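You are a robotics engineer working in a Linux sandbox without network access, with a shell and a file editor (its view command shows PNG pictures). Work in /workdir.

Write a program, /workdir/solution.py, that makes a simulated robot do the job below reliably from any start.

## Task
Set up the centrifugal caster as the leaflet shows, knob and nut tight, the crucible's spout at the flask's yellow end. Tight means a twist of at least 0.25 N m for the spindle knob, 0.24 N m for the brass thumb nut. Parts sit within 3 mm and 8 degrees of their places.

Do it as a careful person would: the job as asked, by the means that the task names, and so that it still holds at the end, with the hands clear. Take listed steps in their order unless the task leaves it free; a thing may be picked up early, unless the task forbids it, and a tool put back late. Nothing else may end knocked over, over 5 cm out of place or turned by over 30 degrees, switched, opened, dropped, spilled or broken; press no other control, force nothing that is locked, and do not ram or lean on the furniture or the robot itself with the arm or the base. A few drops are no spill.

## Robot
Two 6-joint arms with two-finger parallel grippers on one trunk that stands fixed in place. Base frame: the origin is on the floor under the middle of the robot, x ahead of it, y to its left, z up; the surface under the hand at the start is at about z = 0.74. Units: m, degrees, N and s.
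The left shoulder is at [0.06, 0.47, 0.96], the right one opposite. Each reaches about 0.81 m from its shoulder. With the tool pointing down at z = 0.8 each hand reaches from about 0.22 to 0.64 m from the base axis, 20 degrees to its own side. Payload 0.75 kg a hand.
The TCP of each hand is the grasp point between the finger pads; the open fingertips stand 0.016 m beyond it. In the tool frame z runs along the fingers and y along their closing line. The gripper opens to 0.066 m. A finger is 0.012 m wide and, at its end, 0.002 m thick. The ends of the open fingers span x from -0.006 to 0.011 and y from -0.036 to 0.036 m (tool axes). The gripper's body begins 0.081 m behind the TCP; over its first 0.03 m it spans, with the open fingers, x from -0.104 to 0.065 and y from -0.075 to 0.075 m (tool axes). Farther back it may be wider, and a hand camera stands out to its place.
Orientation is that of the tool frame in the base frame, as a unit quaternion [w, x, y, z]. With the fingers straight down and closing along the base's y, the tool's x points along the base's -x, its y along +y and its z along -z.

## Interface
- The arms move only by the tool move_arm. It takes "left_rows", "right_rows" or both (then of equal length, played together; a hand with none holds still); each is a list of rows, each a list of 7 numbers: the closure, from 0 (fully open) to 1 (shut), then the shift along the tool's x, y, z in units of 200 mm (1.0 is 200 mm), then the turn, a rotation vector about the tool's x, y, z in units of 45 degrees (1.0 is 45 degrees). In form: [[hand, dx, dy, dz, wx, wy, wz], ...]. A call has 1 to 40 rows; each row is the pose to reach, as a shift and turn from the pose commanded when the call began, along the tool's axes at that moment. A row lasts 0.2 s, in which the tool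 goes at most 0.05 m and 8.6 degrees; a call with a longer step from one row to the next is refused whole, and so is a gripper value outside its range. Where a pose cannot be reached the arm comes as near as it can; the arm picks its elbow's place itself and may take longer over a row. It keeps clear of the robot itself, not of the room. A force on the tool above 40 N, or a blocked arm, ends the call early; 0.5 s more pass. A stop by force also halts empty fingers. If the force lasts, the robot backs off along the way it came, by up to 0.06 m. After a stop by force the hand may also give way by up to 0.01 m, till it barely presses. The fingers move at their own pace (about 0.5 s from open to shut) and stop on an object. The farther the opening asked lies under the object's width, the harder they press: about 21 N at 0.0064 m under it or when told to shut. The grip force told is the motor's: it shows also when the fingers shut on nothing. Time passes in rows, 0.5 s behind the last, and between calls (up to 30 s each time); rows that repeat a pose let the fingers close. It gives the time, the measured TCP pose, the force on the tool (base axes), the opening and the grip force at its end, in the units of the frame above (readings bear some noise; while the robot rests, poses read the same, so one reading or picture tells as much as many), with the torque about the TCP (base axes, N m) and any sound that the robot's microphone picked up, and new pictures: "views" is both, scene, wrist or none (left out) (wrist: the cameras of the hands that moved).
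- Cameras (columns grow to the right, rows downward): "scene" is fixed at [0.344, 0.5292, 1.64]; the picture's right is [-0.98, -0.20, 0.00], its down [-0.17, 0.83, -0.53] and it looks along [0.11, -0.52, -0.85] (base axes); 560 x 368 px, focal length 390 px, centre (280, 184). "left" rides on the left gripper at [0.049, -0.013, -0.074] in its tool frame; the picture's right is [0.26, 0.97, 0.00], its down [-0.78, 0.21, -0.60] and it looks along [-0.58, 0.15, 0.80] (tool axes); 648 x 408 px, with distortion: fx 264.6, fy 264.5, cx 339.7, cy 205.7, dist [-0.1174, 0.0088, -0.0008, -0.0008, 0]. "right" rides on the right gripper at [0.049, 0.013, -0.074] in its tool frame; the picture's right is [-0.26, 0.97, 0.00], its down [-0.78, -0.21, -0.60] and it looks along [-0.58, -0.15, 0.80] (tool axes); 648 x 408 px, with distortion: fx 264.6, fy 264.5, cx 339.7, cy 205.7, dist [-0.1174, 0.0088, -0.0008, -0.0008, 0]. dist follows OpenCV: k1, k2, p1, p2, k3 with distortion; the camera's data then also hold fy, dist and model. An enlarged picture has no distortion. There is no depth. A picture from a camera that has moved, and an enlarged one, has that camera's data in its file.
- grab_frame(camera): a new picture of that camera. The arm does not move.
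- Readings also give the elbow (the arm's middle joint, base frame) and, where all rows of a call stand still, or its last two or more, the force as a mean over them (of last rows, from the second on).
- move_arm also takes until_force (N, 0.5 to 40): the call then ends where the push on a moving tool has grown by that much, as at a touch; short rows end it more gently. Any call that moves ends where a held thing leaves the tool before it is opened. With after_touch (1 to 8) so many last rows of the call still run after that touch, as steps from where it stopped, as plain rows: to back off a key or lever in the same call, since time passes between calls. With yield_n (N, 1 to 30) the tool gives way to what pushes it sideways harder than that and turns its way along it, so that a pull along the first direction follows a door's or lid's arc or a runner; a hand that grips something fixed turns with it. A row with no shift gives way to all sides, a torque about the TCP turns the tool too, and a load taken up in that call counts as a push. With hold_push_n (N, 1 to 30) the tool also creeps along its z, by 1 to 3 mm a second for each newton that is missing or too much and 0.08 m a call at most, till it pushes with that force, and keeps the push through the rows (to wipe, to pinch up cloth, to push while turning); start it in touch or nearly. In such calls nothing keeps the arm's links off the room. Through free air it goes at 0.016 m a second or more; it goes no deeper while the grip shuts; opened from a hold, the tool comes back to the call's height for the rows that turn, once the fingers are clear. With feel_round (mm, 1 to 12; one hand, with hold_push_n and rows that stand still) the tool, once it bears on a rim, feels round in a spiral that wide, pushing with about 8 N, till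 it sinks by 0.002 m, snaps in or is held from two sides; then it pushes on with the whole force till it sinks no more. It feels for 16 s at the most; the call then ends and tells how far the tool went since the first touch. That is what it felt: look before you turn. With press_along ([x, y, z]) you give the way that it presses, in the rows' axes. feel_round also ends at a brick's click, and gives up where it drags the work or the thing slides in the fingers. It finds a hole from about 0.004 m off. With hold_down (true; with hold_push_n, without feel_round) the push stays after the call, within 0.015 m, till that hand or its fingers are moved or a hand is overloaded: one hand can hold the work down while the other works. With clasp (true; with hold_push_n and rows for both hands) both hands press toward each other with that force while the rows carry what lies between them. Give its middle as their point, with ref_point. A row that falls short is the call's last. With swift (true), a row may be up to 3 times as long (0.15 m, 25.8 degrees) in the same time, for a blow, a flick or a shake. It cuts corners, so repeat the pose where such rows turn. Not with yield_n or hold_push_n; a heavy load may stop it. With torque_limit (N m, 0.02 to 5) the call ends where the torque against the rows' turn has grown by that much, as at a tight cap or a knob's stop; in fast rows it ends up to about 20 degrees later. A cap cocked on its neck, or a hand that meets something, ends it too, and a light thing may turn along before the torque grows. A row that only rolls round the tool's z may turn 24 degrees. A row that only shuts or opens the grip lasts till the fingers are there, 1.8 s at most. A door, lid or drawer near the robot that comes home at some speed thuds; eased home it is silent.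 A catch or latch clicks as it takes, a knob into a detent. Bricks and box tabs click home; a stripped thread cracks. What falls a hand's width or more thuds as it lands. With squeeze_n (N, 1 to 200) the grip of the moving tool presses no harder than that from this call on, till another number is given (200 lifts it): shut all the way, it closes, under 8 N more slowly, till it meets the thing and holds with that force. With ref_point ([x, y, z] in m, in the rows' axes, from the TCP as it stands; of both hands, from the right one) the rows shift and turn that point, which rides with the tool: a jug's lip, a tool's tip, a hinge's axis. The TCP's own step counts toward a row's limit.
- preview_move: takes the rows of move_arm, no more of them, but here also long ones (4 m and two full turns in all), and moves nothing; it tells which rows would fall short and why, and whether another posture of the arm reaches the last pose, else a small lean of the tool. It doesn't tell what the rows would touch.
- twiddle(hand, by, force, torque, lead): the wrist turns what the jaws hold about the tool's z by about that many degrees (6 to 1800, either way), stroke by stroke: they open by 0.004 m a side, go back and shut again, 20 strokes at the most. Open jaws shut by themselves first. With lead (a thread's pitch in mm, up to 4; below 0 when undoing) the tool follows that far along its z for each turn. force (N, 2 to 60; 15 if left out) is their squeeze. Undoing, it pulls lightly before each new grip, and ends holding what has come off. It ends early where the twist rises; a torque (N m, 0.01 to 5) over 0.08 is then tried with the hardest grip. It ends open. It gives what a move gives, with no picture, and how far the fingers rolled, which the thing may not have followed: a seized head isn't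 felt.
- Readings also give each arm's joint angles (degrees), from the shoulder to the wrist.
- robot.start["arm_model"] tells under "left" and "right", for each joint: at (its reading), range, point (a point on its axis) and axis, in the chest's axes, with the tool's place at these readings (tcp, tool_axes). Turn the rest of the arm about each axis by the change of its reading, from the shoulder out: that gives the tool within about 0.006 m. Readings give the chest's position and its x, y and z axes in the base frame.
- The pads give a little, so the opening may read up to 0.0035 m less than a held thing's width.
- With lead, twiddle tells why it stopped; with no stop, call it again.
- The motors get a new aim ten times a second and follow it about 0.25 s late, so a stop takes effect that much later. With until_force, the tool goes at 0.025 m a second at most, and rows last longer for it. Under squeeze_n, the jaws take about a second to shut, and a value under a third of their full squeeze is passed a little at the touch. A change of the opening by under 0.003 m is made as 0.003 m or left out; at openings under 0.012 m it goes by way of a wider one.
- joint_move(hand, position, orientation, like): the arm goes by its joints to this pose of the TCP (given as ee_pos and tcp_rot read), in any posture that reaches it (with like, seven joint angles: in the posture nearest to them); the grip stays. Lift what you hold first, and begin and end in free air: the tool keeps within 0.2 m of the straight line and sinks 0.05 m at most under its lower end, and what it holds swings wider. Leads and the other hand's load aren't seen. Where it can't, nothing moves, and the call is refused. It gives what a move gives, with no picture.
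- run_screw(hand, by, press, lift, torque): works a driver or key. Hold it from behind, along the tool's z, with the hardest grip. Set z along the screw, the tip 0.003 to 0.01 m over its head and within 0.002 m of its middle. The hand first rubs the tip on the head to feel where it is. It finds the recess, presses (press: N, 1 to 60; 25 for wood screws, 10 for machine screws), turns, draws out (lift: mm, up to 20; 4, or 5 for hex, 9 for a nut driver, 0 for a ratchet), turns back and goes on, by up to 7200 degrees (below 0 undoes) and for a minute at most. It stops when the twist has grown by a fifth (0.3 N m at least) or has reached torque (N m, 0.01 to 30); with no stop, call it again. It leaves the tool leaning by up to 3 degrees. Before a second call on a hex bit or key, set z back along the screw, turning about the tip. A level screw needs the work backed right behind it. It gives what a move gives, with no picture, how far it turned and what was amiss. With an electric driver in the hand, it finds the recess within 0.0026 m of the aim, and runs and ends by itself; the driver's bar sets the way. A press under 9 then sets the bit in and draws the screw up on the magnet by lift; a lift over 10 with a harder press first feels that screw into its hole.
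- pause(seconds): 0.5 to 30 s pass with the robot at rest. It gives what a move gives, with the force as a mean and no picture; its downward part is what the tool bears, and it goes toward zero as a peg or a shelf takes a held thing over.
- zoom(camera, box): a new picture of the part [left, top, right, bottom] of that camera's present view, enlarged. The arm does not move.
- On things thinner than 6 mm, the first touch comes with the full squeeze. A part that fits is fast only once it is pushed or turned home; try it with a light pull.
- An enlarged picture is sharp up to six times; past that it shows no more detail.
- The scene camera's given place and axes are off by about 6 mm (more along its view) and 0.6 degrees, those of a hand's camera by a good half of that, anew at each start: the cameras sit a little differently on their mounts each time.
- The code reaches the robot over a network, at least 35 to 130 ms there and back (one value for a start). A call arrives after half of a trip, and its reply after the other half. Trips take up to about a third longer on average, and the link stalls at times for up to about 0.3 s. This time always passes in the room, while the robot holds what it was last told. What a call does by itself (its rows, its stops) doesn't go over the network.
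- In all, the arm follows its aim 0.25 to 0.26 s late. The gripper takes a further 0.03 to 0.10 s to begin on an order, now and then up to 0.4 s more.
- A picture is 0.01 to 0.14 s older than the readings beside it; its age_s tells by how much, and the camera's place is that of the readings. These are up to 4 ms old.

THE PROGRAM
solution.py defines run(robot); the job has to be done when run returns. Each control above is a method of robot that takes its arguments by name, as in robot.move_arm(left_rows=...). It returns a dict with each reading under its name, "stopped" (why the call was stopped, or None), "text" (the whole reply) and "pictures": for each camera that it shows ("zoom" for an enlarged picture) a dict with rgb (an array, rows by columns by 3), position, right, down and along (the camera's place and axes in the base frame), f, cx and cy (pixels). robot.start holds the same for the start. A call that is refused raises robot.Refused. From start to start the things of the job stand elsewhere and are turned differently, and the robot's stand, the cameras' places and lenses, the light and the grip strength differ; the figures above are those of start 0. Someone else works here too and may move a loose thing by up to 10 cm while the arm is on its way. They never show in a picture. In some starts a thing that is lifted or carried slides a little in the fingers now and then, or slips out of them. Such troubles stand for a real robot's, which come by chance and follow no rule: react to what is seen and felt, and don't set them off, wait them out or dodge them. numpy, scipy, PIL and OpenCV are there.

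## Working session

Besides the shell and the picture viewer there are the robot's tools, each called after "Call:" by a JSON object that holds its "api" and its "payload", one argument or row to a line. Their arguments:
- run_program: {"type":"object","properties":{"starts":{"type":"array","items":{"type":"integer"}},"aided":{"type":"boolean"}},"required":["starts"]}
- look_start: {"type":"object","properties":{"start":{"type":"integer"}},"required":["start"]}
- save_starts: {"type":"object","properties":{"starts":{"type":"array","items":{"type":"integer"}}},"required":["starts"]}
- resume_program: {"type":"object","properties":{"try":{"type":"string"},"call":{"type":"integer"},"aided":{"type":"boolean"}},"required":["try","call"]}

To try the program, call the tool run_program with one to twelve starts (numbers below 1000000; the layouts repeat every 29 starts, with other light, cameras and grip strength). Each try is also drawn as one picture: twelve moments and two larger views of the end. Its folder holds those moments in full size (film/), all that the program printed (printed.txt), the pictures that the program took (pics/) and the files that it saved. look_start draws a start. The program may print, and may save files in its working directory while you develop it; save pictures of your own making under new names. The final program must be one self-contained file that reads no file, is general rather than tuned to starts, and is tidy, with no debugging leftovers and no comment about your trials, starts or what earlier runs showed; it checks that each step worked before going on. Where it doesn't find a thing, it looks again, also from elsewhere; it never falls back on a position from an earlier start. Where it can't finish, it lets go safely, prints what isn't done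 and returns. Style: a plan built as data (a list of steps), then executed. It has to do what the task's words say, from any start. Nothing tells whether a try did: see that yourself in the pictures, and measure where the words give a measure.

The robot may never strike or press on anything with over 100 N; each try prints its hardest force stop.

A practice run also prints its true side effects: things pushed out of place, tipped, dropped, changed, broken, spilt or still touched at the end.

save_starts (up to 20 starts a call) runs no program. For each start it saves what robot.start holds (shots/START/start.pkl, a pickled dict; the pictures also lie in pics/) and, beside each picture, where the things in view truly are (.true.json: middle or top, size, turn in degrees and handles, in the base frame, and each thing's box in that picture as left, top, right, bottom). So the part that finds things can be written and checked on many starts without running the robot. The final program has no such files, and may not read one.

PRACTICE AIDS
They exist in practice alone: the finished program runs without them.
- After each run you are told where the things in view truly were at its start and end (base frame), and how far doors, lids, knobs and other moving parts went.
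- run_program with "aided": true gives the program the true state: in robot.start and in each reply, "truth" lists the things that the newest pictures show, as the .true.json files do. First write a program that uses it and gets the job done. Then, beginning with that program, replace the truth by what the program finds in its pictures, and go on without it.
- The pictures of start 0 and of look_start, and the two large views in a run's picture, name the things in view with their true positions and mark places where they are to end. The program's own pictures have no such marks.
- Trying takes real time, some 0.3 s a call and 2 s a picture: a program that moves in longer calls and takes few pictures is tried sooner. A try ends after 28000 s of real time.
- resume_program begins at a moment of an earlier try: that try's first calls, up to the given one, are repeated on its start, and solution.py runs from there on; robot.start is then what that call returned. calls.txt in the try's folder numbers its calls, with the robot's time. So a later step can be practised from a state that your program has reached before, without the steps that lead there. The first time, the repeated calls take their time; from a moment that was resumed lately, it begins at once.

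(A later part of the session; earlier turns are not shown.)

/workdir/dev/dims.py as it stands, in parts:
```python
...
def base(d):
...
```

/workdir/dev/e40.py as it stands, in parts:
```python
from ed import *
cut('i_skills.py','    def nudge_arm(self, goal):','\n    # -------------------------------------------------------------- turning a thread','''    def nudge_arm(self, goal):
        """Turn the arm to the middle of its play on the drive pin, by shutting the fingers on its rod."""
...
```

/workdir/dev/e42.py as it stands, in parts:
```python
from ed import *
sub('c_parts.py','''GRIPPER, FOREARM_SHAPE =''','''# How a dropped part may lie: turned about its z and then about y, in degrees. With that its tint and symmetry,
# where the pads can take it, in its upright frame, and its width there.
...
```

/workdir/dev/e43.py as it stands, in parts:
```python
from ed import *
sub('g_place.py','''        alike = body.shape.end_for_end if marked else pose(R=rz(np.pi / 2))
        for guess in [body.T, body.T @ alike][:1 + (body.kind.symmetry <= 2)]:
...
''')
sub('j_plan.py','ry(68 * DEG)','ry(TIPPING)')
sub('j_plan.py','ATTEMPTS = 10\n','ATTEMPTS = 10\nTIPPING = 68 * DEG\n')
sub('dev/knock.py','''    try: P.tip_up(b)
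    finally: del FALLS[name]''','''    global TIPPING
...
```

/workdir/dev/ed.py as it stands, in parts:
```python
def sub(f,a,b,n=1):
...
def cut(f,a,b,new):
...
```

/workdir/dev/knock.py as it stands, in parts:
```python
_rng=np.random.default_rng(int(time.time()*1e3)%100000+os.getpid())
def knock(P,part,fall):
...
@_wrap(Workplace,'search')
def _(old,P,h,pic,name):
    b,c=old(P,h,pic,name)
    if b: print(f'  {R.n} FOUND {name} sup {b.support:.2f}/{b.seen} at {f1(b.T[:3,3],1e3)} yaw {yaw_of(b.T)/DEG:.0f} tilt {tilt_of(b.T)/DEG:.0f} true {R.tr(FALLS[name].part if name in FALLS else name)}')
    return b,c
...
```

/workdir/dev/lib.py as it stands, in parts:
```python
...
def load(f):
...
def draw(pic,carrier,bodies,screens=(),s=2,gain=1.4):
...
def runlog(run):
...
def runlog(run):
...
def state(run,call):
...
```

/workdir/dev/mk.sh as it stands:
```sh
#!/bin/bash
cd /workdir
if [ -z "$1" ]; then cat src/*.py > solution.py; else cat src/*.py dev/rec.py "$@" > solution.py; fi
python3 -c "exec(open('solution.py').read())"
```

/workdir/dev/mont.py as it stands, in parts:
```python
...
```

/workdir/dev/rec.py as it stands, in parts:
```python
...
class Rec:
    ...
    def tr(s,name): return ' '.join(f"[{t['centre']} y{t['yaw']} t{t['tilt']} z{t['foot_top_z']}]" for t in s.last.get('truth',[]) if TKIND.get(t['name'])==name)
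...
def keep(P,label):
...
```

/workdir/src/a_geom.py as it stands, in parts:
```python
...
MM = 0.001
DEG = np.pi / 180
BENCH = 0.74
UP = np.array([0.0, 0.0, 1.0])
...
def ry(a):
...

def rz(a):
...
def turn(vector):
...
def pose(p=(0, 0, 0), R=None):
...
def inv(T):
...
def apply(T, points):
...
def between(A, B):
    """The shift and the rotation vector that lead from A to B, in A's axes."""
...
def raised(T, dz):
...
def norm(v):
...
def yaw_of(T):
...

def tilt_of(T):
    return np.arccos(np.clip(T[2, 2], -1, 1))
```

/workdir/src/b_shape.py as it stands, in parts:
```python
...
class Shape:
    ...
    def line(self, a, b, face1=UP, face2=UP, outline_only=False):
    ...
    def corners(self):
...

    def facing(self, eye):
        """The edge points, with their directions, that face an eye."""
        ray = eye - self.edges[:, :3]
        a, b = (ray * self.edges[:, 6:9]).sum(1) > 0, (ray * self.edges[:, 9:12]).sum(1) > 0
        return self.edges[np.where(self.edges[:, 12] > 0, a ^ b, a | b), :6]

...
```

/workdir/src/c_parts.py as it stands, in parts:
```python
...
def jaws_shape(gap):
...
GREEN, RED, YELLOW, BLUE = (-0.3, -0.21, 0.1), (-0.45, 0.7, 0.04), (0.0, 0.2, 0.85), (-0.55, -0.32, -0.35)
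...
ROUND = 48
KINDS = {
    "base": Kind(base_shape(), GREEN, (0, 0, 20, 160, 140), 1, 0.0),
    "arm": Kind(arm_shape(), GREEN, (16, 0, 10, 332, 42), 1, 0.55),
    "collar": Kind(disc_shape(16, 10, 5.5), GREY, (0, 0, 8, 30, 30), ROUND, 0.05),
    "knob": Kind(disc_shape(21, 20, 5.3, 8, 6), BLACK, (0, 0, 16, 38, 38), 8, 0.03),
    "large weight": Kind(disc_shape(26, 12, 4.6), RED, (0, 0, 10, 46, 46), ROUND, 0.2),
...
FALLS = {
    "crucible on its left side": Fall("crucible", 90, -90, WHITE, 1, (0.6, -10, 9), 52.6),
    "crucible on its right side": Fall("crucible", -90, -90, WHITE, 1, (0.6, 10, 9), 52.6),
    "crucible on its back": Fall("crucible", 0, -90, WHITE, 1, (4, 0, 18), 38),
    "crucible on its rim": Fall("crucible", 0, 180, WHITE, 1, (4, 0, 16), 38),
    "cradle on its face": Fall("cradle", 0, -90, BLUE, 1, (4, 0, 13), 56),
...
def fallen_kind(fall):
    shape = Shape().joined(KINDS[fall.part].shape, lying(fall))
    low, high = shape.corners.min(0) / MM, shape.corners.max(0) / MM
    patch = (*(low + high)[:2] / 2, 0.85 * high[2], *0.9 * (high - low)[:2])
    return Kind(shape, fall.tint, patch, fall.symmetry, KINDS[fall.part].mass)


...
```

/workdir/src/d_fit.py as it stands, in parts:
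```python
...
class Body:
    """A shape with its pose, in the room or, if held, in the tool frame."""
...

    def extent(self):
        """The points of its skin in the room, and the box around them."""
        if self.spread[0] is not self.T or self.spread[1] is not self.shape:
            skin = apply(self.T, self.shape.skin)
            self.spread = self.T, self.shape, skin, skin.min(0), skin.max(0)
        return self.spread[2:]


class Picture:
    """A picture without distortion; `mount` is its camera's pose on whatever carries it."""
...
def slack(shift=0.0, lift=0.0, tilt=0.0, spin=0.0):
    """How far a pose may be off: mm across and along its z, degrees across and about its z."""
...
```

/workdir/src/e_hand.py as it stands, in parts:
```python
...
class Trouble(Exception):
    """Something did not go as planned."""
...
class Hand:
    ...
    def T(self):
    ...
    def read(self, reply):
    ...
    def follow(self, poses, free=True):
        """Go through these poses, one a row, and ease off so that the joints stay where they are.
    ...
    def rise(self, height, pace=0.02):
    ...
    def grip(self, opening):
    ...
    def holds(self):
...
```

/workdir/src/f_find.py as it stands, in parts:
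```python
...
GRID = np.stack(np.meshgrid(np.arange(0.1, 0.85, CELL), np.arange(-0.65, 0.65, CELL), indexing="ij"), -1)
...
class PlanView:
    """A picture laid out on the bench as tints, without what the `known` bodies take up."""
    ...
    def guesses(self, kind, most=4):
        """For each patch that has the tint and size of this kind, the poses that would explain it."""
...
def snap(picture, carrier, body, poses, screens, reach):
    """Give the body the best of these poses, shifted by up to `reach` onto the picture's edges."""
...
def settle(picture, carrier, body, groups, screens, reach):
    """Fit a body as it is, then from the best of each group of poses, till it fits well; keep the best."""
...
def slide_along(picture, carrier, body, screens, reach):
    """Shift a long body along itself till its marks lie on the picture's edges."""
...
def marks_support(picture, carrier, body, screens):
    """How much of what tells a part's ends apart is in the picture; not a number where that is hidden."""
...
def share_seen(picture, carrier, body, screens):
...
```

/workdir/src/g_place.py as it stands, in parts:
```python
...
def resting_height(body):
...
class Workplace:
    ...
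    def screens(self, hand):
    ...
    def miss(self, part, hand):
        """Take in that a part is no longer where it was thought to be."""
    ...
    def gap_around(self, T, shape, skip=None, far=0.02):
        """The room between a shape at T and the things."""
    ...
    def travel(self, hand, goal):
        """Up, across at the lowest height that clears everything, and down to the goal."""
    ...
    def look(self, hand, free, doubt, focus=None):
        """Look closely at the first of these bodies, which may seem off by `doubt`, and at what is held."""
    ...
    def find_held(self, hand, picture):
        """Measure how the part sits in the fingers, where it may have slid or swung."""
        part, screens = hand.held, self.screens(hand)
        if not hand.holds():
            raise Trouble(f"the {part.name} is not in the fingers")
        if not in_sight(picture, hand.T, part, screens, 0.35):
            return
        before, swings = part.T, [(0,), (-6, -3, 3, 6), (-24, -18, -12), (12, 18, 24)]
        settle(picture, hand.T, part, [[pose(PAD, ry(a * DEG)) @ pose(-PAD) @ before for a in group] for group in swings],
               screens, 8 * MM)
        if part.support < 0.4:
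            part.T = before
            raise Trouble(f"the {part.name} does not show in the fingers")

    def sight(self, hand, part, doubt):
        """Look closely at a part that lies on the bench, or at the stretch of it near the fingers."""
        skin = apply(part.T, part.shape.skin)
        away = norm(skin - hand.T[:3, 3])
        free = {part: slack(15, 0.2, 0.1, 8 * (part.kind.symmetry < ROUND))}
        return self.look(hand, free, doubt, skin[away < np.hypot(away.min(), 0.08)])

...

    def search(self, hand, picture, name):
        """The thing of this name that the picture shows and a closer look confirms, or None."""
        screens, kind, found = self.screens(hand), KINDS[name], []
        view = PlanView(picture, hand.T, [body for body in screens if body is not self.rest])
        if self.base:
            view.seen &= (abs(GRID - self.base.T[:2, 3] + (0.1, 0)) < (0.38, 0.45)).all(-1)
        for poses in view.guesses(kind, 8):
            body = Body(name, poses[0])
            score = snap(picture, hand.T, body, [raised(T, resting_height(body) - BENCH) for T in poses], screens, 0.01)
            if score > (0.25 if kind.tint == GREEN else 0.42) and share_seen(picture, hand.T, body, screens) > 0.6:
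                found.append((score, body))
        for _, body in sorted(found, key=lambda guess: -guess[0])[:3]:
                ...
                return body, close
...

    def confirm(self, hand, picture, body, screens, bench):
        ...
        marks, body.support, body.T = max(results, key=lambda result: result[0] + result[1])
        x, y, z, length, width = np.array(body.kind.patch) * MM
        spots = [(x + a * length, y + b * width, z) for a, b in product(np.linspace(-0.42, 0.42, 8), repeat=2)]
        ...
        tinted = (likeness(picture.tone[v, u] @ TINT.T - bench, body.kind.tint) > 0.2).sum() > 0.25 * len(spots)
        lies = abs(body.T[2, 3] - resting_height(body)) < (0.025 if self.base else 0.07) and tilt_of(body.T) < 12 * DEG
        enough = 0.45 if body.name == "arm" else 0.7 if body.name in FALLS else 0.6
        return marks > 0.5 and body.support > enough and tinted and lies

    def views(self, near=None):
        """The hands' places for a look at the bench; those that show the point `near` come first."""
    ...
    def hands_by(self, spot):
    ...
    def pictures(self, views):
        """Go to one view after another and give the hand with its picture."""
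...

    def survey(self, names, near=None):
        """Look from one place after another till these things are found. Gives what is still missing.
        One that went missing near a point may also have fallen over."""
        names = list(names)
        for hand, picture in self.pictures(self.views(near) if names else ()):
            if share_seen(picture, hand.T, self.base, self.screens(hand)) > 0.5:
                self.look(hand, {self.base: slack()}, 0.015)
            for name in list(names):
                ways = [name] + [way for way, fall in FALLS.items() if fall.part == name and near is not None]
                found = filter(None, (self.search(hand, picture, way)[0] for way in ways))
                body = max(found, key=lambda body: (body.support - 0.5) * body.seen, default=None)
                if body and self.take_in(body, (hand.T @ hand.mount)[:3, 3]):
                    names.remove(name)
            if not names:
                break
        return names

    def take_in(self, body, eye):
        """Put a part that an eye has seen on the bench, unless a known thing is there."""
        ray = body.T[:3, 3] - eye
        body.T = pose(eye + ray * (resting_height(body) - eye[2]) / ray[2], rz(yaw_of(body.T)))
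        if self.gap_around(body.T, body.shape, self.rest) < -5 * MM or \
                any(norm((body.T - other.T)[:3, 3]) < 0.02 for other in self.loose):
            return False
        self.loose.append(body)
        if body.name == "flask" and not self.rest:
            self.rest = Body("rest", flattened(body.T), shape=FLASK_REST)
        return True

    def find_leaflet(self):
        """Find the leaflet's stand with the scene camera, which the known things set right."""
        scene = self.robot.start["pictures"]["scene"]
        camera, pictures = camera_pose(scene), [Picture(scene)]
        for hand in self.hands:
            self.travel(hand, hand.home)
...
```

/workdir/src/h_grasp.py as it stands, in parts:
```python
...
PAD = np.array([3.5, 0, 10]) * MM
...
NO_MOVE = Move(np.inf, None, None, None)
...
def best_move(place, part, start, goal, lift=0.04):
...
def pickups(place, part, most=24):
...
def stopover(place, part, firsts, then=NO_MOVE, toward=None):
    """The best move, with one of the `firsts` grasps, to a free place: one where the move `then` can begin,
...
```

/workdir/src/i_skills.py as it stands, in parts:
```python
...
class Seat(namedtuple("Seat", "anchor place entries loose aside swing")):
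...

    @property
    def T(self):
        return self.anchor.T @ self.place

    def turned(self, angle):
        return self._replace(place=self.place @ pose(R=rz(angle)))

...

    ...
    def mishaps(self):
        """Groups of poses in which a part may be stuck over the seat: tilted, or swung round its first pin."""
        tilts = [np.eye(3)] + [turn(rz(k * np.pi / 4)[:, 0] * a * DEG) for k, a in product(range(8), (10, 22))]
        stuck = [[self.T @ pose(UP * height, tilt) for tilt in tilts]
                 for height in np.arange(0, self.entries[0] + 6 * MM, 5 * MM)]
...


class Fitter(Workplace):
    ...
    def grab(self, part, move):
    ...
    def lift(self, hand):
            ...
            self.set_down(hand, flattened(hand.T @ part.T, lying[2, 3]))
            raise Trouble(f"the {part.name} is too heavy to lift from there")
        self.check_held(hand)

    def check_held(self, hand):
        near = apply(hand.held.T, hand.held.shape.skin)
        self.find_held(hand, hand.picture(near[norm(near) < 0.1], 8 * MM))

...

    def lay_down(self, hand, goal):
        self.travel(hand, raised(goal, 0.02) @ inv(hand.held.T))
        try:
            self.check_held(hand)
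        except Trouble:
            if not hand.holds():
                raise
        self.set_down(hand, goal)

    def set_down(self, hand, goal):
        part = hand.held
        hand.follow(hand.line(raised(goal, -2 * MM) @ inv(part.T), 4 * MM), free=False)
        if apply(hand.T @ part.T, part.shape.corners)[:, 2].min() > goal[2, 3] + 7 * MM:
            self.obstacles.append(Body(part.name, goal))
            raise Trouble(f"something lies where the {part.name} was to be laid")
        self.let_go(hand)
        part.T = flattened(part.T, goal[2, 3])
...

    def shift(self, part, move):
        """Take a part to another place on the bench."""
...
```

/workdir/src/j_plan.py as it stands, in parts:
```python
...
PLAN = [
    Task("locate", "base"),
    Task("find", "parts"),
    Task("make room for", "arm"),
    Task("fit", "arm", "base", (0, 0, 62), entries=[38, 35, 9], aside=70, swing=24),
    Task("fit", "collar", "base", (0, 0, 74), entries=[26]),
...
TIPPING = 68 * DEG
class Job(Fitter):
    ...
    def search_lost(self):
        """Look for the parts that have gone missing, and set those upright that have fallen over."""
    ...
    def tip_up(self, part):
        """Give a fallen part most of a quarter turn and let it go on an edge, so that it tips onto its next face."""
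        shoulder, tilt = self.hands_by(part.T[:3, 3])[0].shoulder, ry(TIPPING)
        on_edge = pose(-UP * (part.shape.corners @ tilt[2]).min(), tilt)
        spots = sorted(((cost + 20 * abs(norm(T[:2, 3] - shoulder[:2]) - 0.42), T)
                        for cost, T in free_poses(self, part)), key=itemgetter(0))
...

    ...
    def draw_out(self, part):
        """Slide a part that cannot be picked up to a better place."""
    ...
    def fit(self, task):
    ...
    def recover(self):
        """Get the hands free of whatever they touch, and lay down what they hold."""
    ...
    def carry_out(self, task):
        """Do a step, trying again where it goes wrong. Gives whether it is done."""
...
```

View /workdir/dev/a.png

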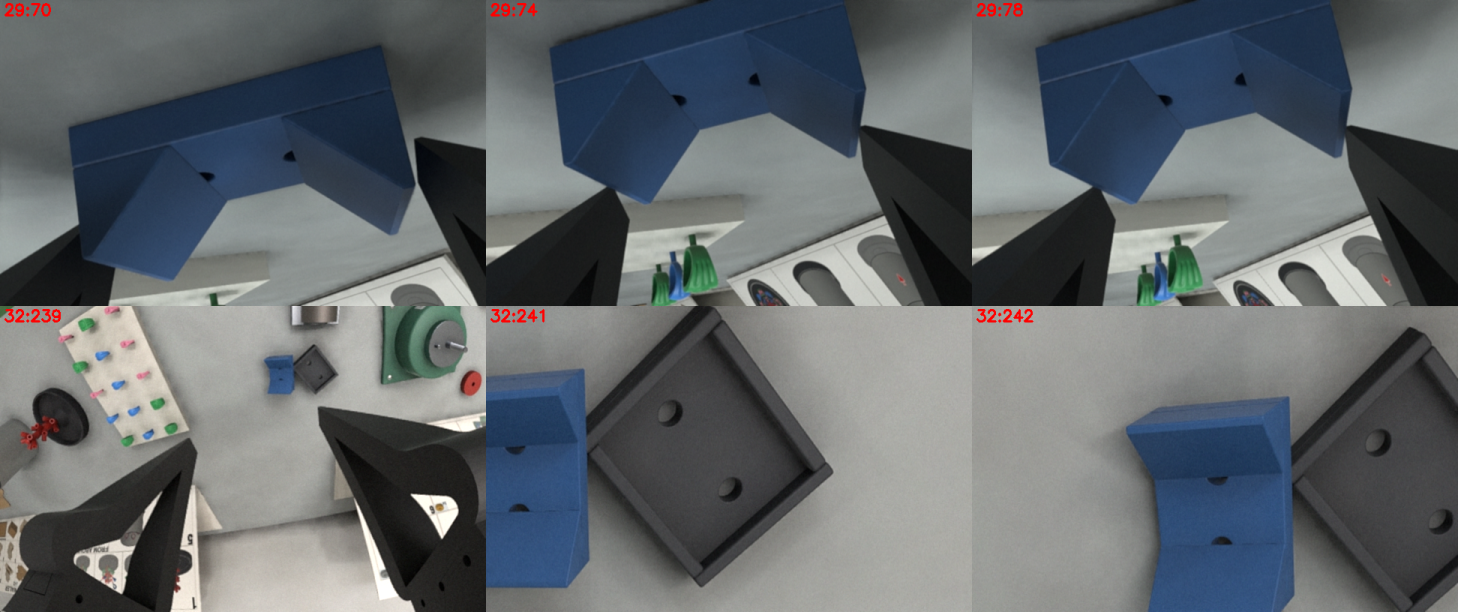

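```bash
cd /workdir/dev; grep -E "FOUND" ../runs/044_start32/log.txt | tail -5 | cut -c1-150; cat > t77.py <<'E'
from lib import *
P=state('044_start32',234); L=runlog('044_start32'); h=P.hands[1]
print([(b.name,b.T[:3,3].round(3),b.held) for b in P.loose if b.name in('carriage','cradle on its face')])
if h.held: P.miss(h.held,h)
for c in (239,245):
    while L[c][0]!='grab_frame': c+=1
    h.read(L[c][2]['last']); d=load(L[c][2]['file']); pic=Picture(d,h.mount); screens=P.screens(h)
    view=PlanView(pic,h.T,[b for b in screens if b is not P.rest])
    for name in ('cradle','cradle on its face','cradle on its side','cradle on its ridges'):
        for poses in view.guesses(KINDS[name],8):
            body=Body(name,poses[0]); s=snap(pic,h.T,body,poses,screens,0.01)
            print(c,name,len(poses),body.T[:3,3].round(3),round(yaw_of(body.T)/DEG),round(s,2),round(share_seen(pic,h.T,body,screens),2))
    print([(n,a.get('box')) for n,a,r in L[c:c+6]])
L=runlog('044_start29'); T,mount,bs,gap=L[74][2]['fits'][-1]; pic=Picture(load(L[74][2]['file']),mount)
part=Body('cradle',bs[0][1],True); jaws=Body('jaws',np.eye(4),True,jaws_shape(round(gap/MM,1))); B=part.T
a=draw(pic,T,[part,jaws],s=1)
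down=-T[2,:3]
settle(pic,T,part,[[pose(down*d*MM)@pose(PAD, ry(a * DEG)) @ pose(-PAD) @B for a in (-12,-6,0,6,12)] for d in (10,20)],[jaws],8*MM)
print(part.support,between(B,part.T)/slack(1,1,1,1))
cv2.imwrite('a.png',np.hstack([a,draw(pic,T,[part,jaws],s=1)]))
E
python3 t77.py
```

```text
  123 FOUND cradle on its face sup 1.00/302 at (460.3 -299.5 739.4) yaw 177 tilt 0 true [[0.466, -0.288, 0.76] y177.0 t90 z[0.74, 0.78]]
  147 FOUND cradle on its ridges sup 0.99/187 at (456.6 -302.0 739.4) yaw -1 tilt 0 true [[0.463, -0.29, 0.752] y-1.0 t180 z[0.74, 0.765]]
  170 FOUND cradle on its face sup 0.97/170 at (449.9 -303.1 739.9) yaw -0 tilt 0 true [[0.458, -0.292, 0.76] y0.0 t90 z[0.74, 0.78]]
  193 FOUND cradle sup 0.96/380 at (461.1 -299.7 739.1) yaw -2 tilt 0 true [[0.468, -0.288, 0.752] y-2.0 t0 z[0.74, 0.765]]
  218 FOUND cradle on its face sup 0.99/299 at (455.4 -303.4 739.6) yaw 177 tilt 0 true [[0.462, -0.292, 0.76] y177.0 t90 z[0.74, 0.78]]
[('carriage', array([ 0.567, -0.205,  0.74 ]), False), ('cradle on its face', array([ 0.016, -0.   ,  0.031]), True)]
239 cradle 7 [ 0.56  -0.264  0.739] 80 0.39 0.99
239 cradle 8 [ 0.575 -0.206  0.738] 30 0.39 0.52
239 cradle 14 [ 0.65  -0.488  0.738] 90 0.43 0.36
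239 cradle on its face 16 [ 0.557 -0.274  0.742] -90 0.21 1.0
239 cradle on its face 10 [ 0.576 -0.208  0.74 ] 30 0.35 0.79
239 cradle on its face 14 [ 0.648 -0.472  0.744] -100 0.3 0.23
239 cradle on its face 12 [ 0.484 -0.201  0.738] 170 0.45 0.35
239 cradle on its face 12 [ 0.655 -0.199  0.746] 100 0.46 0.15
239 cradle on its side 30 [ 0.56  -0.263  0.738] 170 0.36 0.95
239 cradle on its side 18 [ 0.543 -0.27   0.747] -10 0.45 1.0
239 cradle on its side 20 [ 0.636 -0.458  0.746] 100 0.27 0.46
239 cradle on its side 20 [ 0.64  -0.206  0.745] -80 0.29 0.34
239 cradle on its side 36 [ 0.584 -0.504  0.735] 170 0.17 1.0
239 cradle on its ridges 8 [ 0.559 -0.265  0.739] 80 0.46 1.0
239 cradle on its ridges 6 [ 0.574 -0.208  0.739] 30 0.37 0.87
239 cradle on its ridges 12 [ 0.648 -0.481  0.741] 80 0.31 0.39
[('grab_frame', None), ('zoom', [428, 0, 648, 138]), ('zoom', [370, 56, 478, 124]), ('zoom', [318, 47, 426, 115]), ('zoom', [318, 56, 430, 127]), ('move_arm', None)]
245 cradle 9 [ 0.564 -0.264  0.739] 70 0.39 0.97
245 cradle 7 [ 0.456 -0.191  0.739] 170 0.45 0.28
245 cradle 11 [ 0.357 -0.342  0.746] 80 0.38 0.3
245 cradle 7 [ 0.571 -0.202  0.734] 40 0.38 0.48
245 cradle on its face 14 [ 0.552 -0.265  0.74 ] -110 0.23 1.0
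245 cradle on its face 10 [ 0.449 -0.196  0.745] 170 0.47 0.65
245 cradle on its face 10 [ 0.569 -0.203  0.737] 40 0.31 0.76
245 cradle on its face 10 [ 0.337 -0.335  0.737] 170 0.19 0.73
245 cradle on its face 8 [ 0.489 -0.203  0.739] 0 0.37 0.3
245 cradle on its face 14 [ 0.545 -0.407  0.746] 80 0.31 0.25
245 cradle on its face 10 [ 0.553 -0.127  0.746] -80 0.38 0.15
245 cradle on its side 36 [ 0.555 -0.261  0.739] 160 0.46 0.94
245 cradle on its side 36 [ 0.535 -0.262  0.743] -20 0.28 1.0
245 cradle on its side 18 [ 0.531 -0.389  0.746] 100 0.16 0.48
245 cradle on its side 18 [ 0.539 -0.135  0.745] -90 0.27 0.31
245 cradle on its side 34 [ 0.496 -0.497  0.738] 10 0.22 1.0
245 cradle on its side 26 [ 0.789 -0.445  0.747] 100 0.06 1.0
245 cradle on its ridges 11 [ 0.565 -0.263  0.739] 70 0.47 1.0
245 cradle on its ridges 8 [ 0.462 -0.188  0.746] 170 0.51 0.35
245 cradle on its ridges 7 [ 0.351 -0.346  0.745] 0 0.36 0.35
245 cradle on its ridges 7 [ 0.573 -0.205  0.737] 30 0.37 0.71
245 cradle on its ridges 4 [ 0.532 -0.261  0.747] 90 0.14 0.95
245 cradle on its ridges 5 [ 0.489 -0.2    0.736] 0 0.34 0.33
245 cradle on its ridges 10 [ 0.549 -0.414  0.745] 140 0.25 0.34
[('grab_frame', None), ('zoom', [406, 54, 623, 190]), ('zoom', [320, 54, 428, 122]), ('zoom', [290, 141, 398, 209]), ('move_arm', None), ('grab_frame', None)]
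0.745819397993311 [  0.1878  -0.243  -18.0645  -0.2854   0.041    0.1855]
```

View /workdir/dev/a.png

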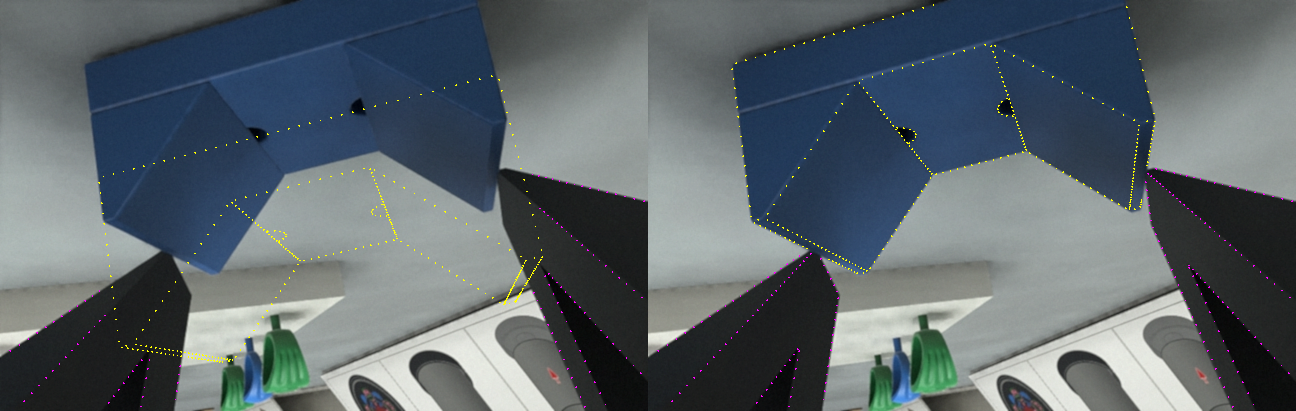

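```bash
cd /workdir/dev; cat > t78.py <<'E'
from lib import *
import re
cases=[]
for run in ['043_start0','043_start1','043_start3','043_start5','044_start32','044_start7']:
    L=runlog(run); txt=open(f'/workdir/runs/{run}/log.txt').read()
    st=sorted(int(re.search(r'state_(\d+)',f)[1]) for f in glob.glob(f'/workdir/runs/{run}/state_*'))
    ev=[(int(m[1]),m[2],np.array(m[4].split(),float)*MM,float(m[5])) for m in re.finditer(r'  (\d+) FOUND (\w+ on its [\w ]+) sup ([\d.]+)/\d+ at \(([^)]*)\) yaw (\S+)',txt) if float(m[3])>0.78]
    todo=[]
    for c,name,p,yaw in ev:
        s=max(k for k in st if k<c)
        gs=[k for k in range(max(s,c-25),c) if L[k][0]=='grab_frame']
        todo+=[(s,k,name,p,yaw) for k in gs]
    if run=='044_start32': todo+=[(234,k,'cradle on its face',np.array([0.558,-0.265,0.74]),84) for k in range(236,262) if L[k][0]=='grab_frame']
    for s,k,name,p,yaw in todo:
        P=state(run,s); P.loose=[b for b in P.loose if name.split()[0] not in b.name]
        h=P.hands[L[k][1]['camera']=='right']; h.held=None; h.load=0; h.read(L[k][2]['last'])
        pic=Picture(load(L[k][2]['file']),h.mount); screens=P.screens(h); view=PlanView(pic,h.T,[b for b in screens if b is not P.rest]); out=[]
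        H=KINDS[name].shape.corners[:,2].max()/MM
        for share in (0.5,0.7,0.85,1):
            kind=KINDS[name]._replace(patch=(*KINDS[name].patch[:2],share*H,*KINDS[name].patch[3:]))
            gs=[g for g in view.guesses(kind,8) if norm(g[0][:2,3]-p[:2])<0.05]
            for reach in (0.01,0.018):
                best=(0,99)
                for poses in gs:
                    body=Body(name,poses[0]); sc=snap(pic,h.T,body,poses,screens,reach); best=max(best,(sc,norm(body.T[:2,3]-p[:2])/MM))
                out.append('%.2f/%2.0f'%best)
        print(run[9:],k,name[:22].ljust(22),' '.join(out))
E
timeout 560 python3 t78.py
```

```text
0 69 crucible on its back   0.51/ 5 0.51/ 5 0.47/ 4 0.47/ 4 0.50/ 4 0.50/ 4 0.32/ 5 0.48/ 5
0 97 crucible on its rim    0.63/ 2 0.63/ 2 0.63/ 1 0.63/ 1 0.63/ 1 0.63/ 1 0.65/ 0 0.65/ 0
0 109 crucible on its rim    0.62/ 5 0.62/ 5 0.61/ 4 0.61/ 4 0.61/ 4 0.61/ 4 0.59/ 4 0.59/ 4
0 199 cradle on its face     0.60/ 1 0.60/ 1 0.62/ 0 0.62/ 0 0.62/ 1 0.62/ 1 0.63/ 1 0.63/ 1
0 253 crucible on its right  0.58/ 1 0.58/ 1 0.59/ 1 0.59/ 1 0.56/ 2 0.56/ 2 0.54/ 2 0.54/ 2
1 94 crucible on its left s 0.47/ 3 0.47/ 3 0.47/ 4 0.47/ 4 0.45/ 4 0.45/ 4 0.44/ 4 0.44/ 4
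1 104 crucible on its left s 0.56/ 1 0.56/ 1 0.55/ 1 0.55/ 1 0.54/ 1 0.54/ 1 0.53/ 1 0.53/ 1
1 164 flask on its yellow en 0.79/ 2 0.79/ 2 0.78/ 2 0.78/ 2 0.78/ 1 0.78/ 1 0.78/ 1 0.78/ 1
1 164 flask on its plain end 0.80/ 3 0.80/ 3 0.80/ 1 0.80/ 1 0.78/ 1 0.78/ 1 0.78/ 1 0.78/ 1
1 213 crucible on its back   0.56/ 1 0.56/ 1 0.56/ 2 0.56/ 2 0.54/ 4 0.54/ 4 0.49/ 8 0.53/ 6
1 220 crucible on its back   0.42/ 2 0.42/ 2 0.41/ 3 0.41/ 3 0.42/ 3 0.42/ 3 0.39/ 3 0.39/ 3
1 223 crucible on its back   0.66/ 1 0.66/ 1 0.63/ 2 0.63/ 2 0.55/ 4 0.57/ 3 0.33/10 0.51/ 4
1 231 crucible on its back   0.65/ 1 0.65/ 1 0.67/ 1 0.67/ 1 0.67/ 1 0.67/ 1 0.67/ 1 0.67/ 1
3 71 crucible on its right  0.61/ 1 0.61/ 1 0.56/ 1 0.56/ 1 0.56/ 0 0.56/ 0 0.53/ 2 0.53/ 2
3 166 crucible on its back   0.37/ 3 0.37/ 3 0.38/ 3 0.38/ 3 0.37/ 2 0.37/ 2 0.34/13 0.36/ 3
3 172 crucible on its back   0.63/ 1 0.63/ 1 0.63/ 1 0.63/ 1 0.62/ 2 0.62/ 2 0.62/ 2 0.62/ 2
3 202 crucible on its rim    0.67/ 1 0.67/ 1 0.67/ 0 0.67/ 0 0.65/ 1 0.65/ 1 0.65/ 2 0.65/ 2
5 67 crucible on its left s 0.44/ 1 0.44/ 1 0.69/ 0 0.69/ 0 0.64/ 1 0.64/ 1 0.68/ 3 0.68/ 3
5 122 flask on its yellow en 0.36/13 0.79/ 7 0.78/ 5 0.79/ 4 0.79/ 2 0.79/ 2 0.76/ 1 0.76/ 1
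5 192 crucible on its back   0.59/ 4 0.59/ 4 0.58/ 4 0.58/ 4 0.58/ 4 0.58/ 4 0.53/ 6 0.58/ 4
5 199 crucible on its back   0.68/ 1 0.68/ 1 0.67/ 2 0.67/ 2 0.68/ 2 0.68/ 2 0.63/ 3 0.63/ 3
32 74 cradle on its side     0.59/ 2 0.59/ 2 0.62/ 0 0.62/ 0 0.62/ 0 0.62/ 0 0.60/ 1 0.60/ 1
32 122 cradle on its face     0.65/ 2 0.65/ 2 0.64/ 3 0.64/ 3 0.63/ 3 0.63/ 3 0.60/ 5 0.61/ 4
32 145 cradle on its ridges   0.60/ 0 0.60/ 0 0.61/ 0 0.61/ 0 0.60/ 1 0.60/ 1 0.60/ 1 0.60/ 1
32 145 cradle on its face     0.35/ 5 0.35/ 5 0.36/ 3 0.36/ 3 0.34/ 4 0.34/ 4 0.35/ 2 0.35/ 2
32 169 cradle on its face     0.53/ 1 0.53/ 1 0.54/ 1 0.54/ 1 0.54/ 1 0.54/ 1 0.56/ 2 0.56/ 2
32 217 cradle on its face     0.65/ 1 0.65/ 1 0.66/ 2 0.66/ 2 0.65/ 3 0.65/ 3 0.52/ 5 0.65/ 3
32 239 cradle on its face     0.24/12 0.24/12 0.21/ 2 0.22/15 0.21/ 9 0.22/15 0.21/14 0.22/25
32 245 cradle on its face     0.34/12 0.34/12 0.23/ 5 0.23/ 5 0.23/ 6 0.23/12 0.22/ 8 0.22/ 8
32 250 cradle on its face     0.19/15 0.23/17 0.20/15 0.22/26 0.21/16 0.22/27 0.20/17 0.21/33
32 254 cradle on its face     0.23/15 0.23/15 0.20/16 0.22/24 0.19/17 0.20/12 0.20/17 0.21/25
32 257 cradle on its face     0.41/ 4 0.41/ 4 0.40/ 5 0.40/ 5 0.41/ 6 0.41/ 6 0.41/ 5 0.41/ 5
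32 261 cradle on its face     0.32/ 7 0.32/ 7 0.23/15 0.23/12 0.22/15 0.23/14 0.20/15 0.22/13
7 92 cradle on its side     0.52/ 6 0.65/ 4 0.65/ 2 0.65/ 2 0.65/ 1 0.65/ 1 0.67/ 2 0.67/ 2
7 139 cradle on its face     0.75/ 5 0.75/ 5 0.76/ 6 0.76/ 6 0.74/ 7 0.74/ 7 0.59/10 0.72/ 9
7 164 cradle on its ridges   0.73/ 1 0.73/ 1 0.73/ 2 0.73/ 2 0.73/ 1 0.73/ 1 0.75/ 2 0.75/ 2
7 164 cradle on its face     0.40/13 0.40/13 0.40/14 0.40/14 0.39/16 0.40/26 0.39/23 0.39/23
7 188 cradle on its face     0.52/ 3 0.52/ 3 0.54/ 1 0.54/ 1 0.54/ 1 0.54/ 1 0.54/ 2 0.54/ 2
7 233 cradle on its face     0.72/ 2 0.72/ 2 0.69/ 5 0.69/ 5 0.69/ 5 0.69/ 5 0.65/ 7 0.70/ 6
```

```bash
cd /workdir/dev; python3 - <<'E'
import pickle
L=pickle.load(open('/workdir/runs/044_start32/log.pkl','rb'))
for c in (239,245,300):
    print(c,[t for t in L[c][2].get('truth',[]) if 'cradle' in t['name'] or 'carriage' in t['name']], [ (k,v['position']) for k,v in L[c][2]['pictures'].items()])
E
```

```text
239 [{'name': 'crucible carriage', 'centre': [0.573, -0.195, 0.748], 'size': [0.064, 0.05, 0.016], 'yaw': 32.0, 'tilt': 0, 'foot_top_z': [0.74, 0.756]}, {'name': 'flask cradle', 'centre': [0.564, -0.255, 0.76], 'size': [0.04, 0.056, 0.025], 'yaw': 84.0, 'tilt': 26, 'foot_top_z': [0.74, 0.779]}] [('right', array([ 0.4802, -0.2762,  1.0944]))]
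245 [{'name': 'crucible carriage', 'centre': [0.573, -0.195, 0.748], 'size': [0.064, 0.05, 0.016], 'yaw': 32.0, 'tilt': 0, 'foot_top_z': [0.74, 0.756]}, {'name': 'flask cradle', 'centre': [0.564, -0.255, 0.76], 'size': [0.04, 0.056, 0.025], 'yaw': 84.0, 'tilt': 26, 'foot_top_z': [0.74, 0.779]}] [('right', array([ 0.3764, -0.2075,  1.0933]))]
300 [{'name': 'crucible carriage', 'centre': [0.573, -0.195, 0.748], 'size': [0.064, 0.05, 0.016], 'yaw': 32.0, 'tilt': 0, 'foot_top_z': [0.74, 0.756]}, {'name': 'flask cradle', 'centre': [0.564, -0.255, 0.76], 'size': [0.04, 0.056, 0.025], 'yaw': 84.0, 'tilt': 26, 'foot_top_z': [0.74, 0.779]}] [('zoom', array([0.2464, 0.2194, 1.0899]))]
```

```bash
cd /workdir/dev; cp -r ../src ../bak/src_11; cat > e44.py <<'E'
from ed import *
sub('c_parts.py','0.85 * high[2]','0.7 * high[2]')
sub('b_shape.py','''    def facing(self, eye):''','''    def on_edge(self, R):
        """Its pose over a level surface when it is turned by R."""
        return pose(-UP * (self.corners @ R[2]).min(), R)

    def facing(self, eye):''')
sub('a_geom.py','''def tilt_of(T):
    return np.arccos(np.clip(T[2, 2], -1, 1))
''','''def tilt_of(T):
    return np.arccos(np.clip(T[2, 2], -1, 1))


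def tilts(ways, *angles):
    """Tilts by these angles, in degrees, toward so many sides."""
    return [turn(rz(2 * np.pi * k / ways)[:, 0] * angle * DEG) for k, angle in product(range(ways), angles)]
''')
sub('i_skills.py','''        tilts = [np.eye(3)] + [turn(rz(k * np.pi / 4)[:, 0] * a * DEG) for k, a in product(range(8), (10, 22))]
        stuck = [[self.T @ pose(UP * height, tilt) for tilt in tilts]''','''        stuck = [[self.T @ pose(UP * height, tilt) for tilt in [np.eye(3)] + tilts(8, 10, 22)]''')
cut('g_place.py','    def search(self, hand, picture, name):','        x, y, z, length, width = np.array','''    def search(self, hand, picture, name, propped=False):
        """The thing of this name, lying flat or propped on something, that the picture shows and a closer
        look confirms, with that closer picture."""
        screens, kind, found = self.screens(hand), KINDS[name], []
        view = PlanView(picture, hand.T, [body for body in screens if body is not self.rest])
        if self.base:
            view.seen &= (abs(GRID - self.base.T[:2, 3] + (0.1, 0)) < (0.38, 0.45)).all(-1)
        for poses in view.guesses(kind, 3 if propped else 8):
            body = Body(name, poses[0])
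            rests = map(kind.shape.on_edge, tilts(12, 8, 16, 28)) if propped else [pose(UP * (resting_height(body) - BENCH))]
            score = snap(picture, hand.T, body, [T @ rest for T, rest in product(poses, rests)], screens, 0.01)
            if score > (0.25 if kind.tint == GREEN else 0.42) and share_seen(picture, hand.T, body, screens) > 0.6:
                found.append((score, body))
        for _, body in sorted(found, key=lambda guess: -guess[0])[:3]:
            close = hand.picture(apply(inv(hand.T) @ body.T, body.shape.corners), 0.012)
            if self.confirm(hand, close, body, screens, view.bench):
                return body, close
        return None, None

    def confirm(self, hand, picture, body, screens, bench):
        """Whether the body, as it is or turned to look much alike, has the picture's edges and its own tint."""
        marked, propped, results = body.kind.symmetry == 1 and body.name != "base", body.propped, []
        guesses = [body.T, body.T @ body.shape.end_for_end] if marked else [body.T]
        if body.kind.symmetry <= 2 and (body.name in FALLS or not marked):
            guesses += [T @ pose(R=rz(np.pi / 2)) for T in guesses]
        turns = np.array(list(product(*[(-5, 0, 5) if propped else (0,)] * 2, (-6, -3, -1.5, 0, 1.5, 3, 6)))) * DEG
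        for guess in guesses:
            snap(picture, hand.T, body, [guess @ pose(R=turn(vector)) for vector in turns], screens, 0.012)
            if body.name == "arm":
                fit([picture], hand.T, slack(), {body: slack(8, 8, 1, 4)}, screens, 14)
                slide_along(picture, hand.T, body, screens, 0.08)
            for reach in (24, 14, 7)[not propped:]:
                fit([picture], hand.T, slack(), {body: slack(8, 8, 3, 4)}, screens, reach)
            marks = np.nan_to_num(marks_support(picture, hand.T, body, screens)) if marked else 1
            results.append((marks, body.support, body.T))
        marks, body.support, body.T = max(results, key=lambda result: result[0] + result[1])
''')
sub('g_place.py','''        lies = abs(body.T[2, 3] - resting_height(body)) < (0.025 if self.base else 0.07) and tilt_of(body.T) < 12 * DEG
        enough = 0.45 if body.name == "arm" else 0.7 if body.name in FALLS else 0.6
''','''        height = body.extent()[1][2] if propped else body.T[2, 3]
        lies = abs(height - resting_height(body)) < (0.025 if self.base else 0.07) \\
            and tilt_of(body.T) < (45 if propped else 12) * DEG
        enough = (0.45 if body.name == "arm" else 0.6) + 0.1 * (propped or body.name in FALLS)
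''')
sub('d_fit.py','''    def extent(self):''','''    @property
    def propped(self):
        return tilt_of(self.T) > 3 * DEG

    def extent(self):''')
sub('g_place.py','''        free = {part: slack(15, 0.2, 0.1, 8 * (part.kind.symmetry < ROUND))}
''','''        lift, tilt = (6, 4) if part.propped else (0.2, 0.1)
        free = {part: slack(15, lift, tilt, 8 * (part.kind.symmetry < ROUND))}
''')
cut('g_place.py','    def survey(self, names, near=None):','        if self.gap_around(body.T, body.shape, self.rest)','''    def survey(self, names, near=None):
        """Look from one place after another till these things are found. Gives what is still missing."""
        names = list(names)
        for hand, picture in self.pictures(self.views(near) if names else ()):
            if share_seen(picture, hand.T, self.base, self.screens(hand)) > 0.5:
                self.look(hand, {self.base: slack()}, 0.015)
            for name in list(names):
                body = self.recognise(hand, picture, name, near is not None)
                if body and self.take_in(body):
                    names.remove(name)
            if not names:
                break
        return names

    def recognise(self, hand, picture, name, lost):
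        """The part as the picture shows it, or None. One that was lost may also have fallen over or be propped up."""
        def evidence(body):
            return (body.support - 0.5) * body.seen if body else -np.inf

        ways = [name] + [way for way, fall in FALLS.items() if fall.part == name and lost]
        flat = max((self.search(hand, picture, way)[0] for way in ways), key=evidence)
        if lost and name != "flask" and (not flat or flat.propped or flat.support < 0.7):
            propped, _ = self.search(hand, picture, name, True)
            if propped and propped.propped and evidence(propped) > 0.9 * evidence(flat):
                return propped
        if flat:
            eye = (hand.T @ hand.mount)[:3, 3]
            ray = flat.T[:3, 3] - eye
            flat.T = pose(eye + ray * (resting_height(flat) - eye[2]) / ray[2], rz(yaw_of(flat.T)))
        return flat

    def take_in(self, body):
        """Count a part among the loose ones, unless a known thing is in its place."""
''')
sub('g_place.py','''        before, swings = part.T, [(0,), (-6, -3, 3, 6), (-24, -18, -12), (12, 18, 24)]
        settle(picture, hand.T, part, [[pose(PAD, ry(a * DEG)) @ pose(-PAD) @ before for a in group] for group in swings],
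               screens, 8 * MM)
''','''        before, swings = part.T, [(0,), (-6, -3, 3, 6), (-24, -18, -12), (12, 18, 24)]
        groups = [[pose(PAD - hand.T[2, :3] * drop, ry(angle * DEG)) @ pose(-PAD) @ before for angle in angles]
                  for drop, angles in product((0, 0.014), swings)]
        settle(picture, hand.T, part, groups, screens, 8 * MM)
''')
sub('i_skills.py','''            raise Trouble(f"the {part.name} is too heavy to lift from there")
        self.check_held(hand)
''','''            raise Trouble(f"the {part.name} is too heavy to lift from there")
        self.check_held(hand)
        if norm(apply(part.T @ grasp.G, PAD) - PAD) > 0.01:
            self.set_down(hand, lying)
            raise Trouble(f"the {part.name} has slid in the fingers")
''')
cut('i_skills.py','    def lay_down(self, hand, goal):','            self.obstacles.append(Body(part.name, goal))','''    def lay_down(self, hand, goal):
        self.travel(hand, raised(goal, 0.02) @ inv(hand.held.T))
        leeway = 7 * MM
        try:
            self.check_held(hand)
        except Trouble:
            if not hand.holds():
                raise
            leeway = 0.025
        self.set_down(hand, goal, leeway)

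    def set_down(self, hand, goal, leeway=7 * MM):
        part = hand.held
        hand.follow(hand.line(raised(goal, -2 * MM) @ inv(part.T), 4 * MM), free=False)
        if apply(hand.T @ part.T, part.shape.corners)[:, 2].min() > goal[2, 3] + leeway:
''')
sub('j_plan.py','''        shoulder, tilt = self.hands_by(part.T[:3, 3])[0].shoulder, ry(TIPPING)
        on_edge = pose(-UP * (part.shape.corners @ tilt[2]).min(), tilt)
''','''        shoulder, on_edge = self.hands_by(part.T[:3, 3])[0].shoulder, part.shape.on_edge(ry(TIPPING))
''')
sub('dev/knock.py','''def _(old,P,h,pic,name):
    b,c=old(P,h,pic,name)
    if b: print(f'  {R.n} FOUND {name} sup''','''def _(old,P,h,pic,name,*a):
    t=time.process_time(); b,c=old(P,h,pic,name,*a)
    if a: print(f'  {R.n} propped search {time.process_time()-t:.1f}s')
    if b: print(f'  {R.n} FOUND {name} {a} sup''')
E
python3 e44.py; python3 - <<'E'
import re,glob,numpy as np
# how far do parts sit from the planned grasp after the lift, in ordinary runs?
out=[]
for f in glob.glob('/workdir/runs/0[34]*/log.txt'):
    first=False
    for l in open(f):
        if l.startswith('TAKE'): first=True
        m=re.search(r'held (.*) sup (\S+) change \(([^)]*)\)\(([^)]*)\)',l)
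        if m and first:
            first=False; out.append((np.linalg.norm(np.array(m[3].split(),float)),m[1],m[3],m[4],f.split('/')[3]))
out.sort(reverse=True); print(len(out)); [print(o) for o in out[:8]]
E
```

```text
1035
(np.float64(18.136427432104703), 'crucible', '2.2 -0.3 18.0', '0.2 -0.0 0.4', '038_start92')
(np.float64(15.867892109539943), 'cradle', '2.3 -0.1 15.7', '0.1 -0.2 -0.1', '034_start74')
(np.float64(7.297259759663212), 'arm', '-5.0 -0.4 5.3', '1.9 0.1 -1.8', '034_start69')
(np.float64(4.540925015897091), 'arm', '-4.5 0.1 -0.6', '0.4 0.7 -0.0', '035_start86')
(np.float64(4.02119385257662), 'knob', '0.4 -0.1 4.0', '1.0 0.3 0.7', '034_start79')
(np.float64(4.016217125604641), 'nut', '1.3 -0.0 3.8', '-0.3 0.2 -0.2', '038_start90')
(np.float64(3.9319206502674997), 'flask', '0.5 0.0 3.9', '1.1 -1.0 -0.4', '035_start87')
(np.float64(3.324154027718932), 'cradle', '-2.4 -0.0 -2.3', '-0.2 -0.2 -0.1', '034_start72')
```

```bash
cd /workdir; cat > dev/prop.py <<'E'
def prop(P,part,others):
    best=NO_MOVE
    for _ in range(60):
        o=others[int(_rng.integers(len(others)))]; d=rz(_rng.uniform(0,7))[:,0]
        if part.name=='arm':
            Rz=rz(np.arctan2(d[1],d[0])+np.pi*int(_rng.integers(2))); c=o.T[:3,3]+d*(0.17 if o.name=='base' else _rng.uniform(0.05,0.12))-Rz[:,0]*0.02; top=0.05 if o.name=='base' else o.shape.corners[:,2].max()
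        else:
            Rz=rz(_rng.uniform(0,7)); sk=apply(o.T,o.shape.skin)
            c=o.T[:3,3]+d*(((sk-o.T[:3,3])@d)[norm(np.cross(sk-o.T[:3,3],d)*UP)<0.006].max()+0.55*(part.shape.corners@Rz.T@-d).max()); top=0.01 if o.name=='base' else o.shape.corners[:,2].max()
        goal=pose(c+UP*(top+0.003),Rz)
        if P.gap_around(goal,part.shape,part)<0.001 or apply(goal,part.shape.corners)[:,0].min()<P.base.T[0,3]-0.25: continue
        m=best_move(P,part,part.T,goal)
        if m.cost<best.cost: best=m; on=o.name
        if best.cost<(5 if part.name=='arm' else 3): break
    if not best.hand: raise Trouble('no way to prop')
    h=best.hand; P.grab(part,best); P.lift(h); P.travel(h,raised(best.goal,0.02)@inv(part.T)); h.follow(h.line(best.goal@inv(part.T),0.004),free=False); h.grip(h.grasp.opening); P.miss(part,h); h.rise(0.05,0.01)
    return on
def main(R):
    R.troubles=0; t0=time.time(); P=Job(R); P.k=2
    for task in PLAN[:2]: P.carry_out(task)
    get=lambda *n:[b for b in P.loose+[P.base] if b.name in n]
    for name,on in (('cradle',('carriage','base')),('crucible',('carriage','base')),('small weight',('large weight',)),(['knob','nut','collar'][int(_rng.integers(3))],('large weight','base')),('arm',('base','base','large weight'))):
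        keep(P,'BEFORE '+name)
        try: o=prop(P,get(name)[0],get(*on)); print(f'[{R.n}] propped {name} on {o}',file=R.out)
        except Trouble as e:
            print(f'[{R.n}] prop {name} failed: {e}',file=R.out)
            if 'no way' in str(e): continue
        for attempt in range(3):
            keep(P,'LOST '+name)
            try:
                P.recover(); P.search_lost()
                if P.lost: print(f'[{R.n}] NOT SEEN {name}',file=R.out); P.lost=[]; break
                part=get(name)[0]; print(f'[{R.n}] found {name} tilt {tilt_of(part.T)/DEG:.0f} true {R.tr(name)}',file=R.out)
                P.draw_out(part); m=stopover(P,part,pickups(P,part))
                if not m.hand: print('  no pickup',file=R.out); break
                P.shift(part,m); print(f'[{R.n}] laid flat',file=R.out); break
            except Trouble as e: print(f'[{R.n}] {e}',file=R.out)
    print(f'calls {R.n} real {time.time()-t0:.0f}',file=R.out)
E
dev/mk.sh dev/full.py dev/knock.py dev/prop.py
```

```text
(no output)
```

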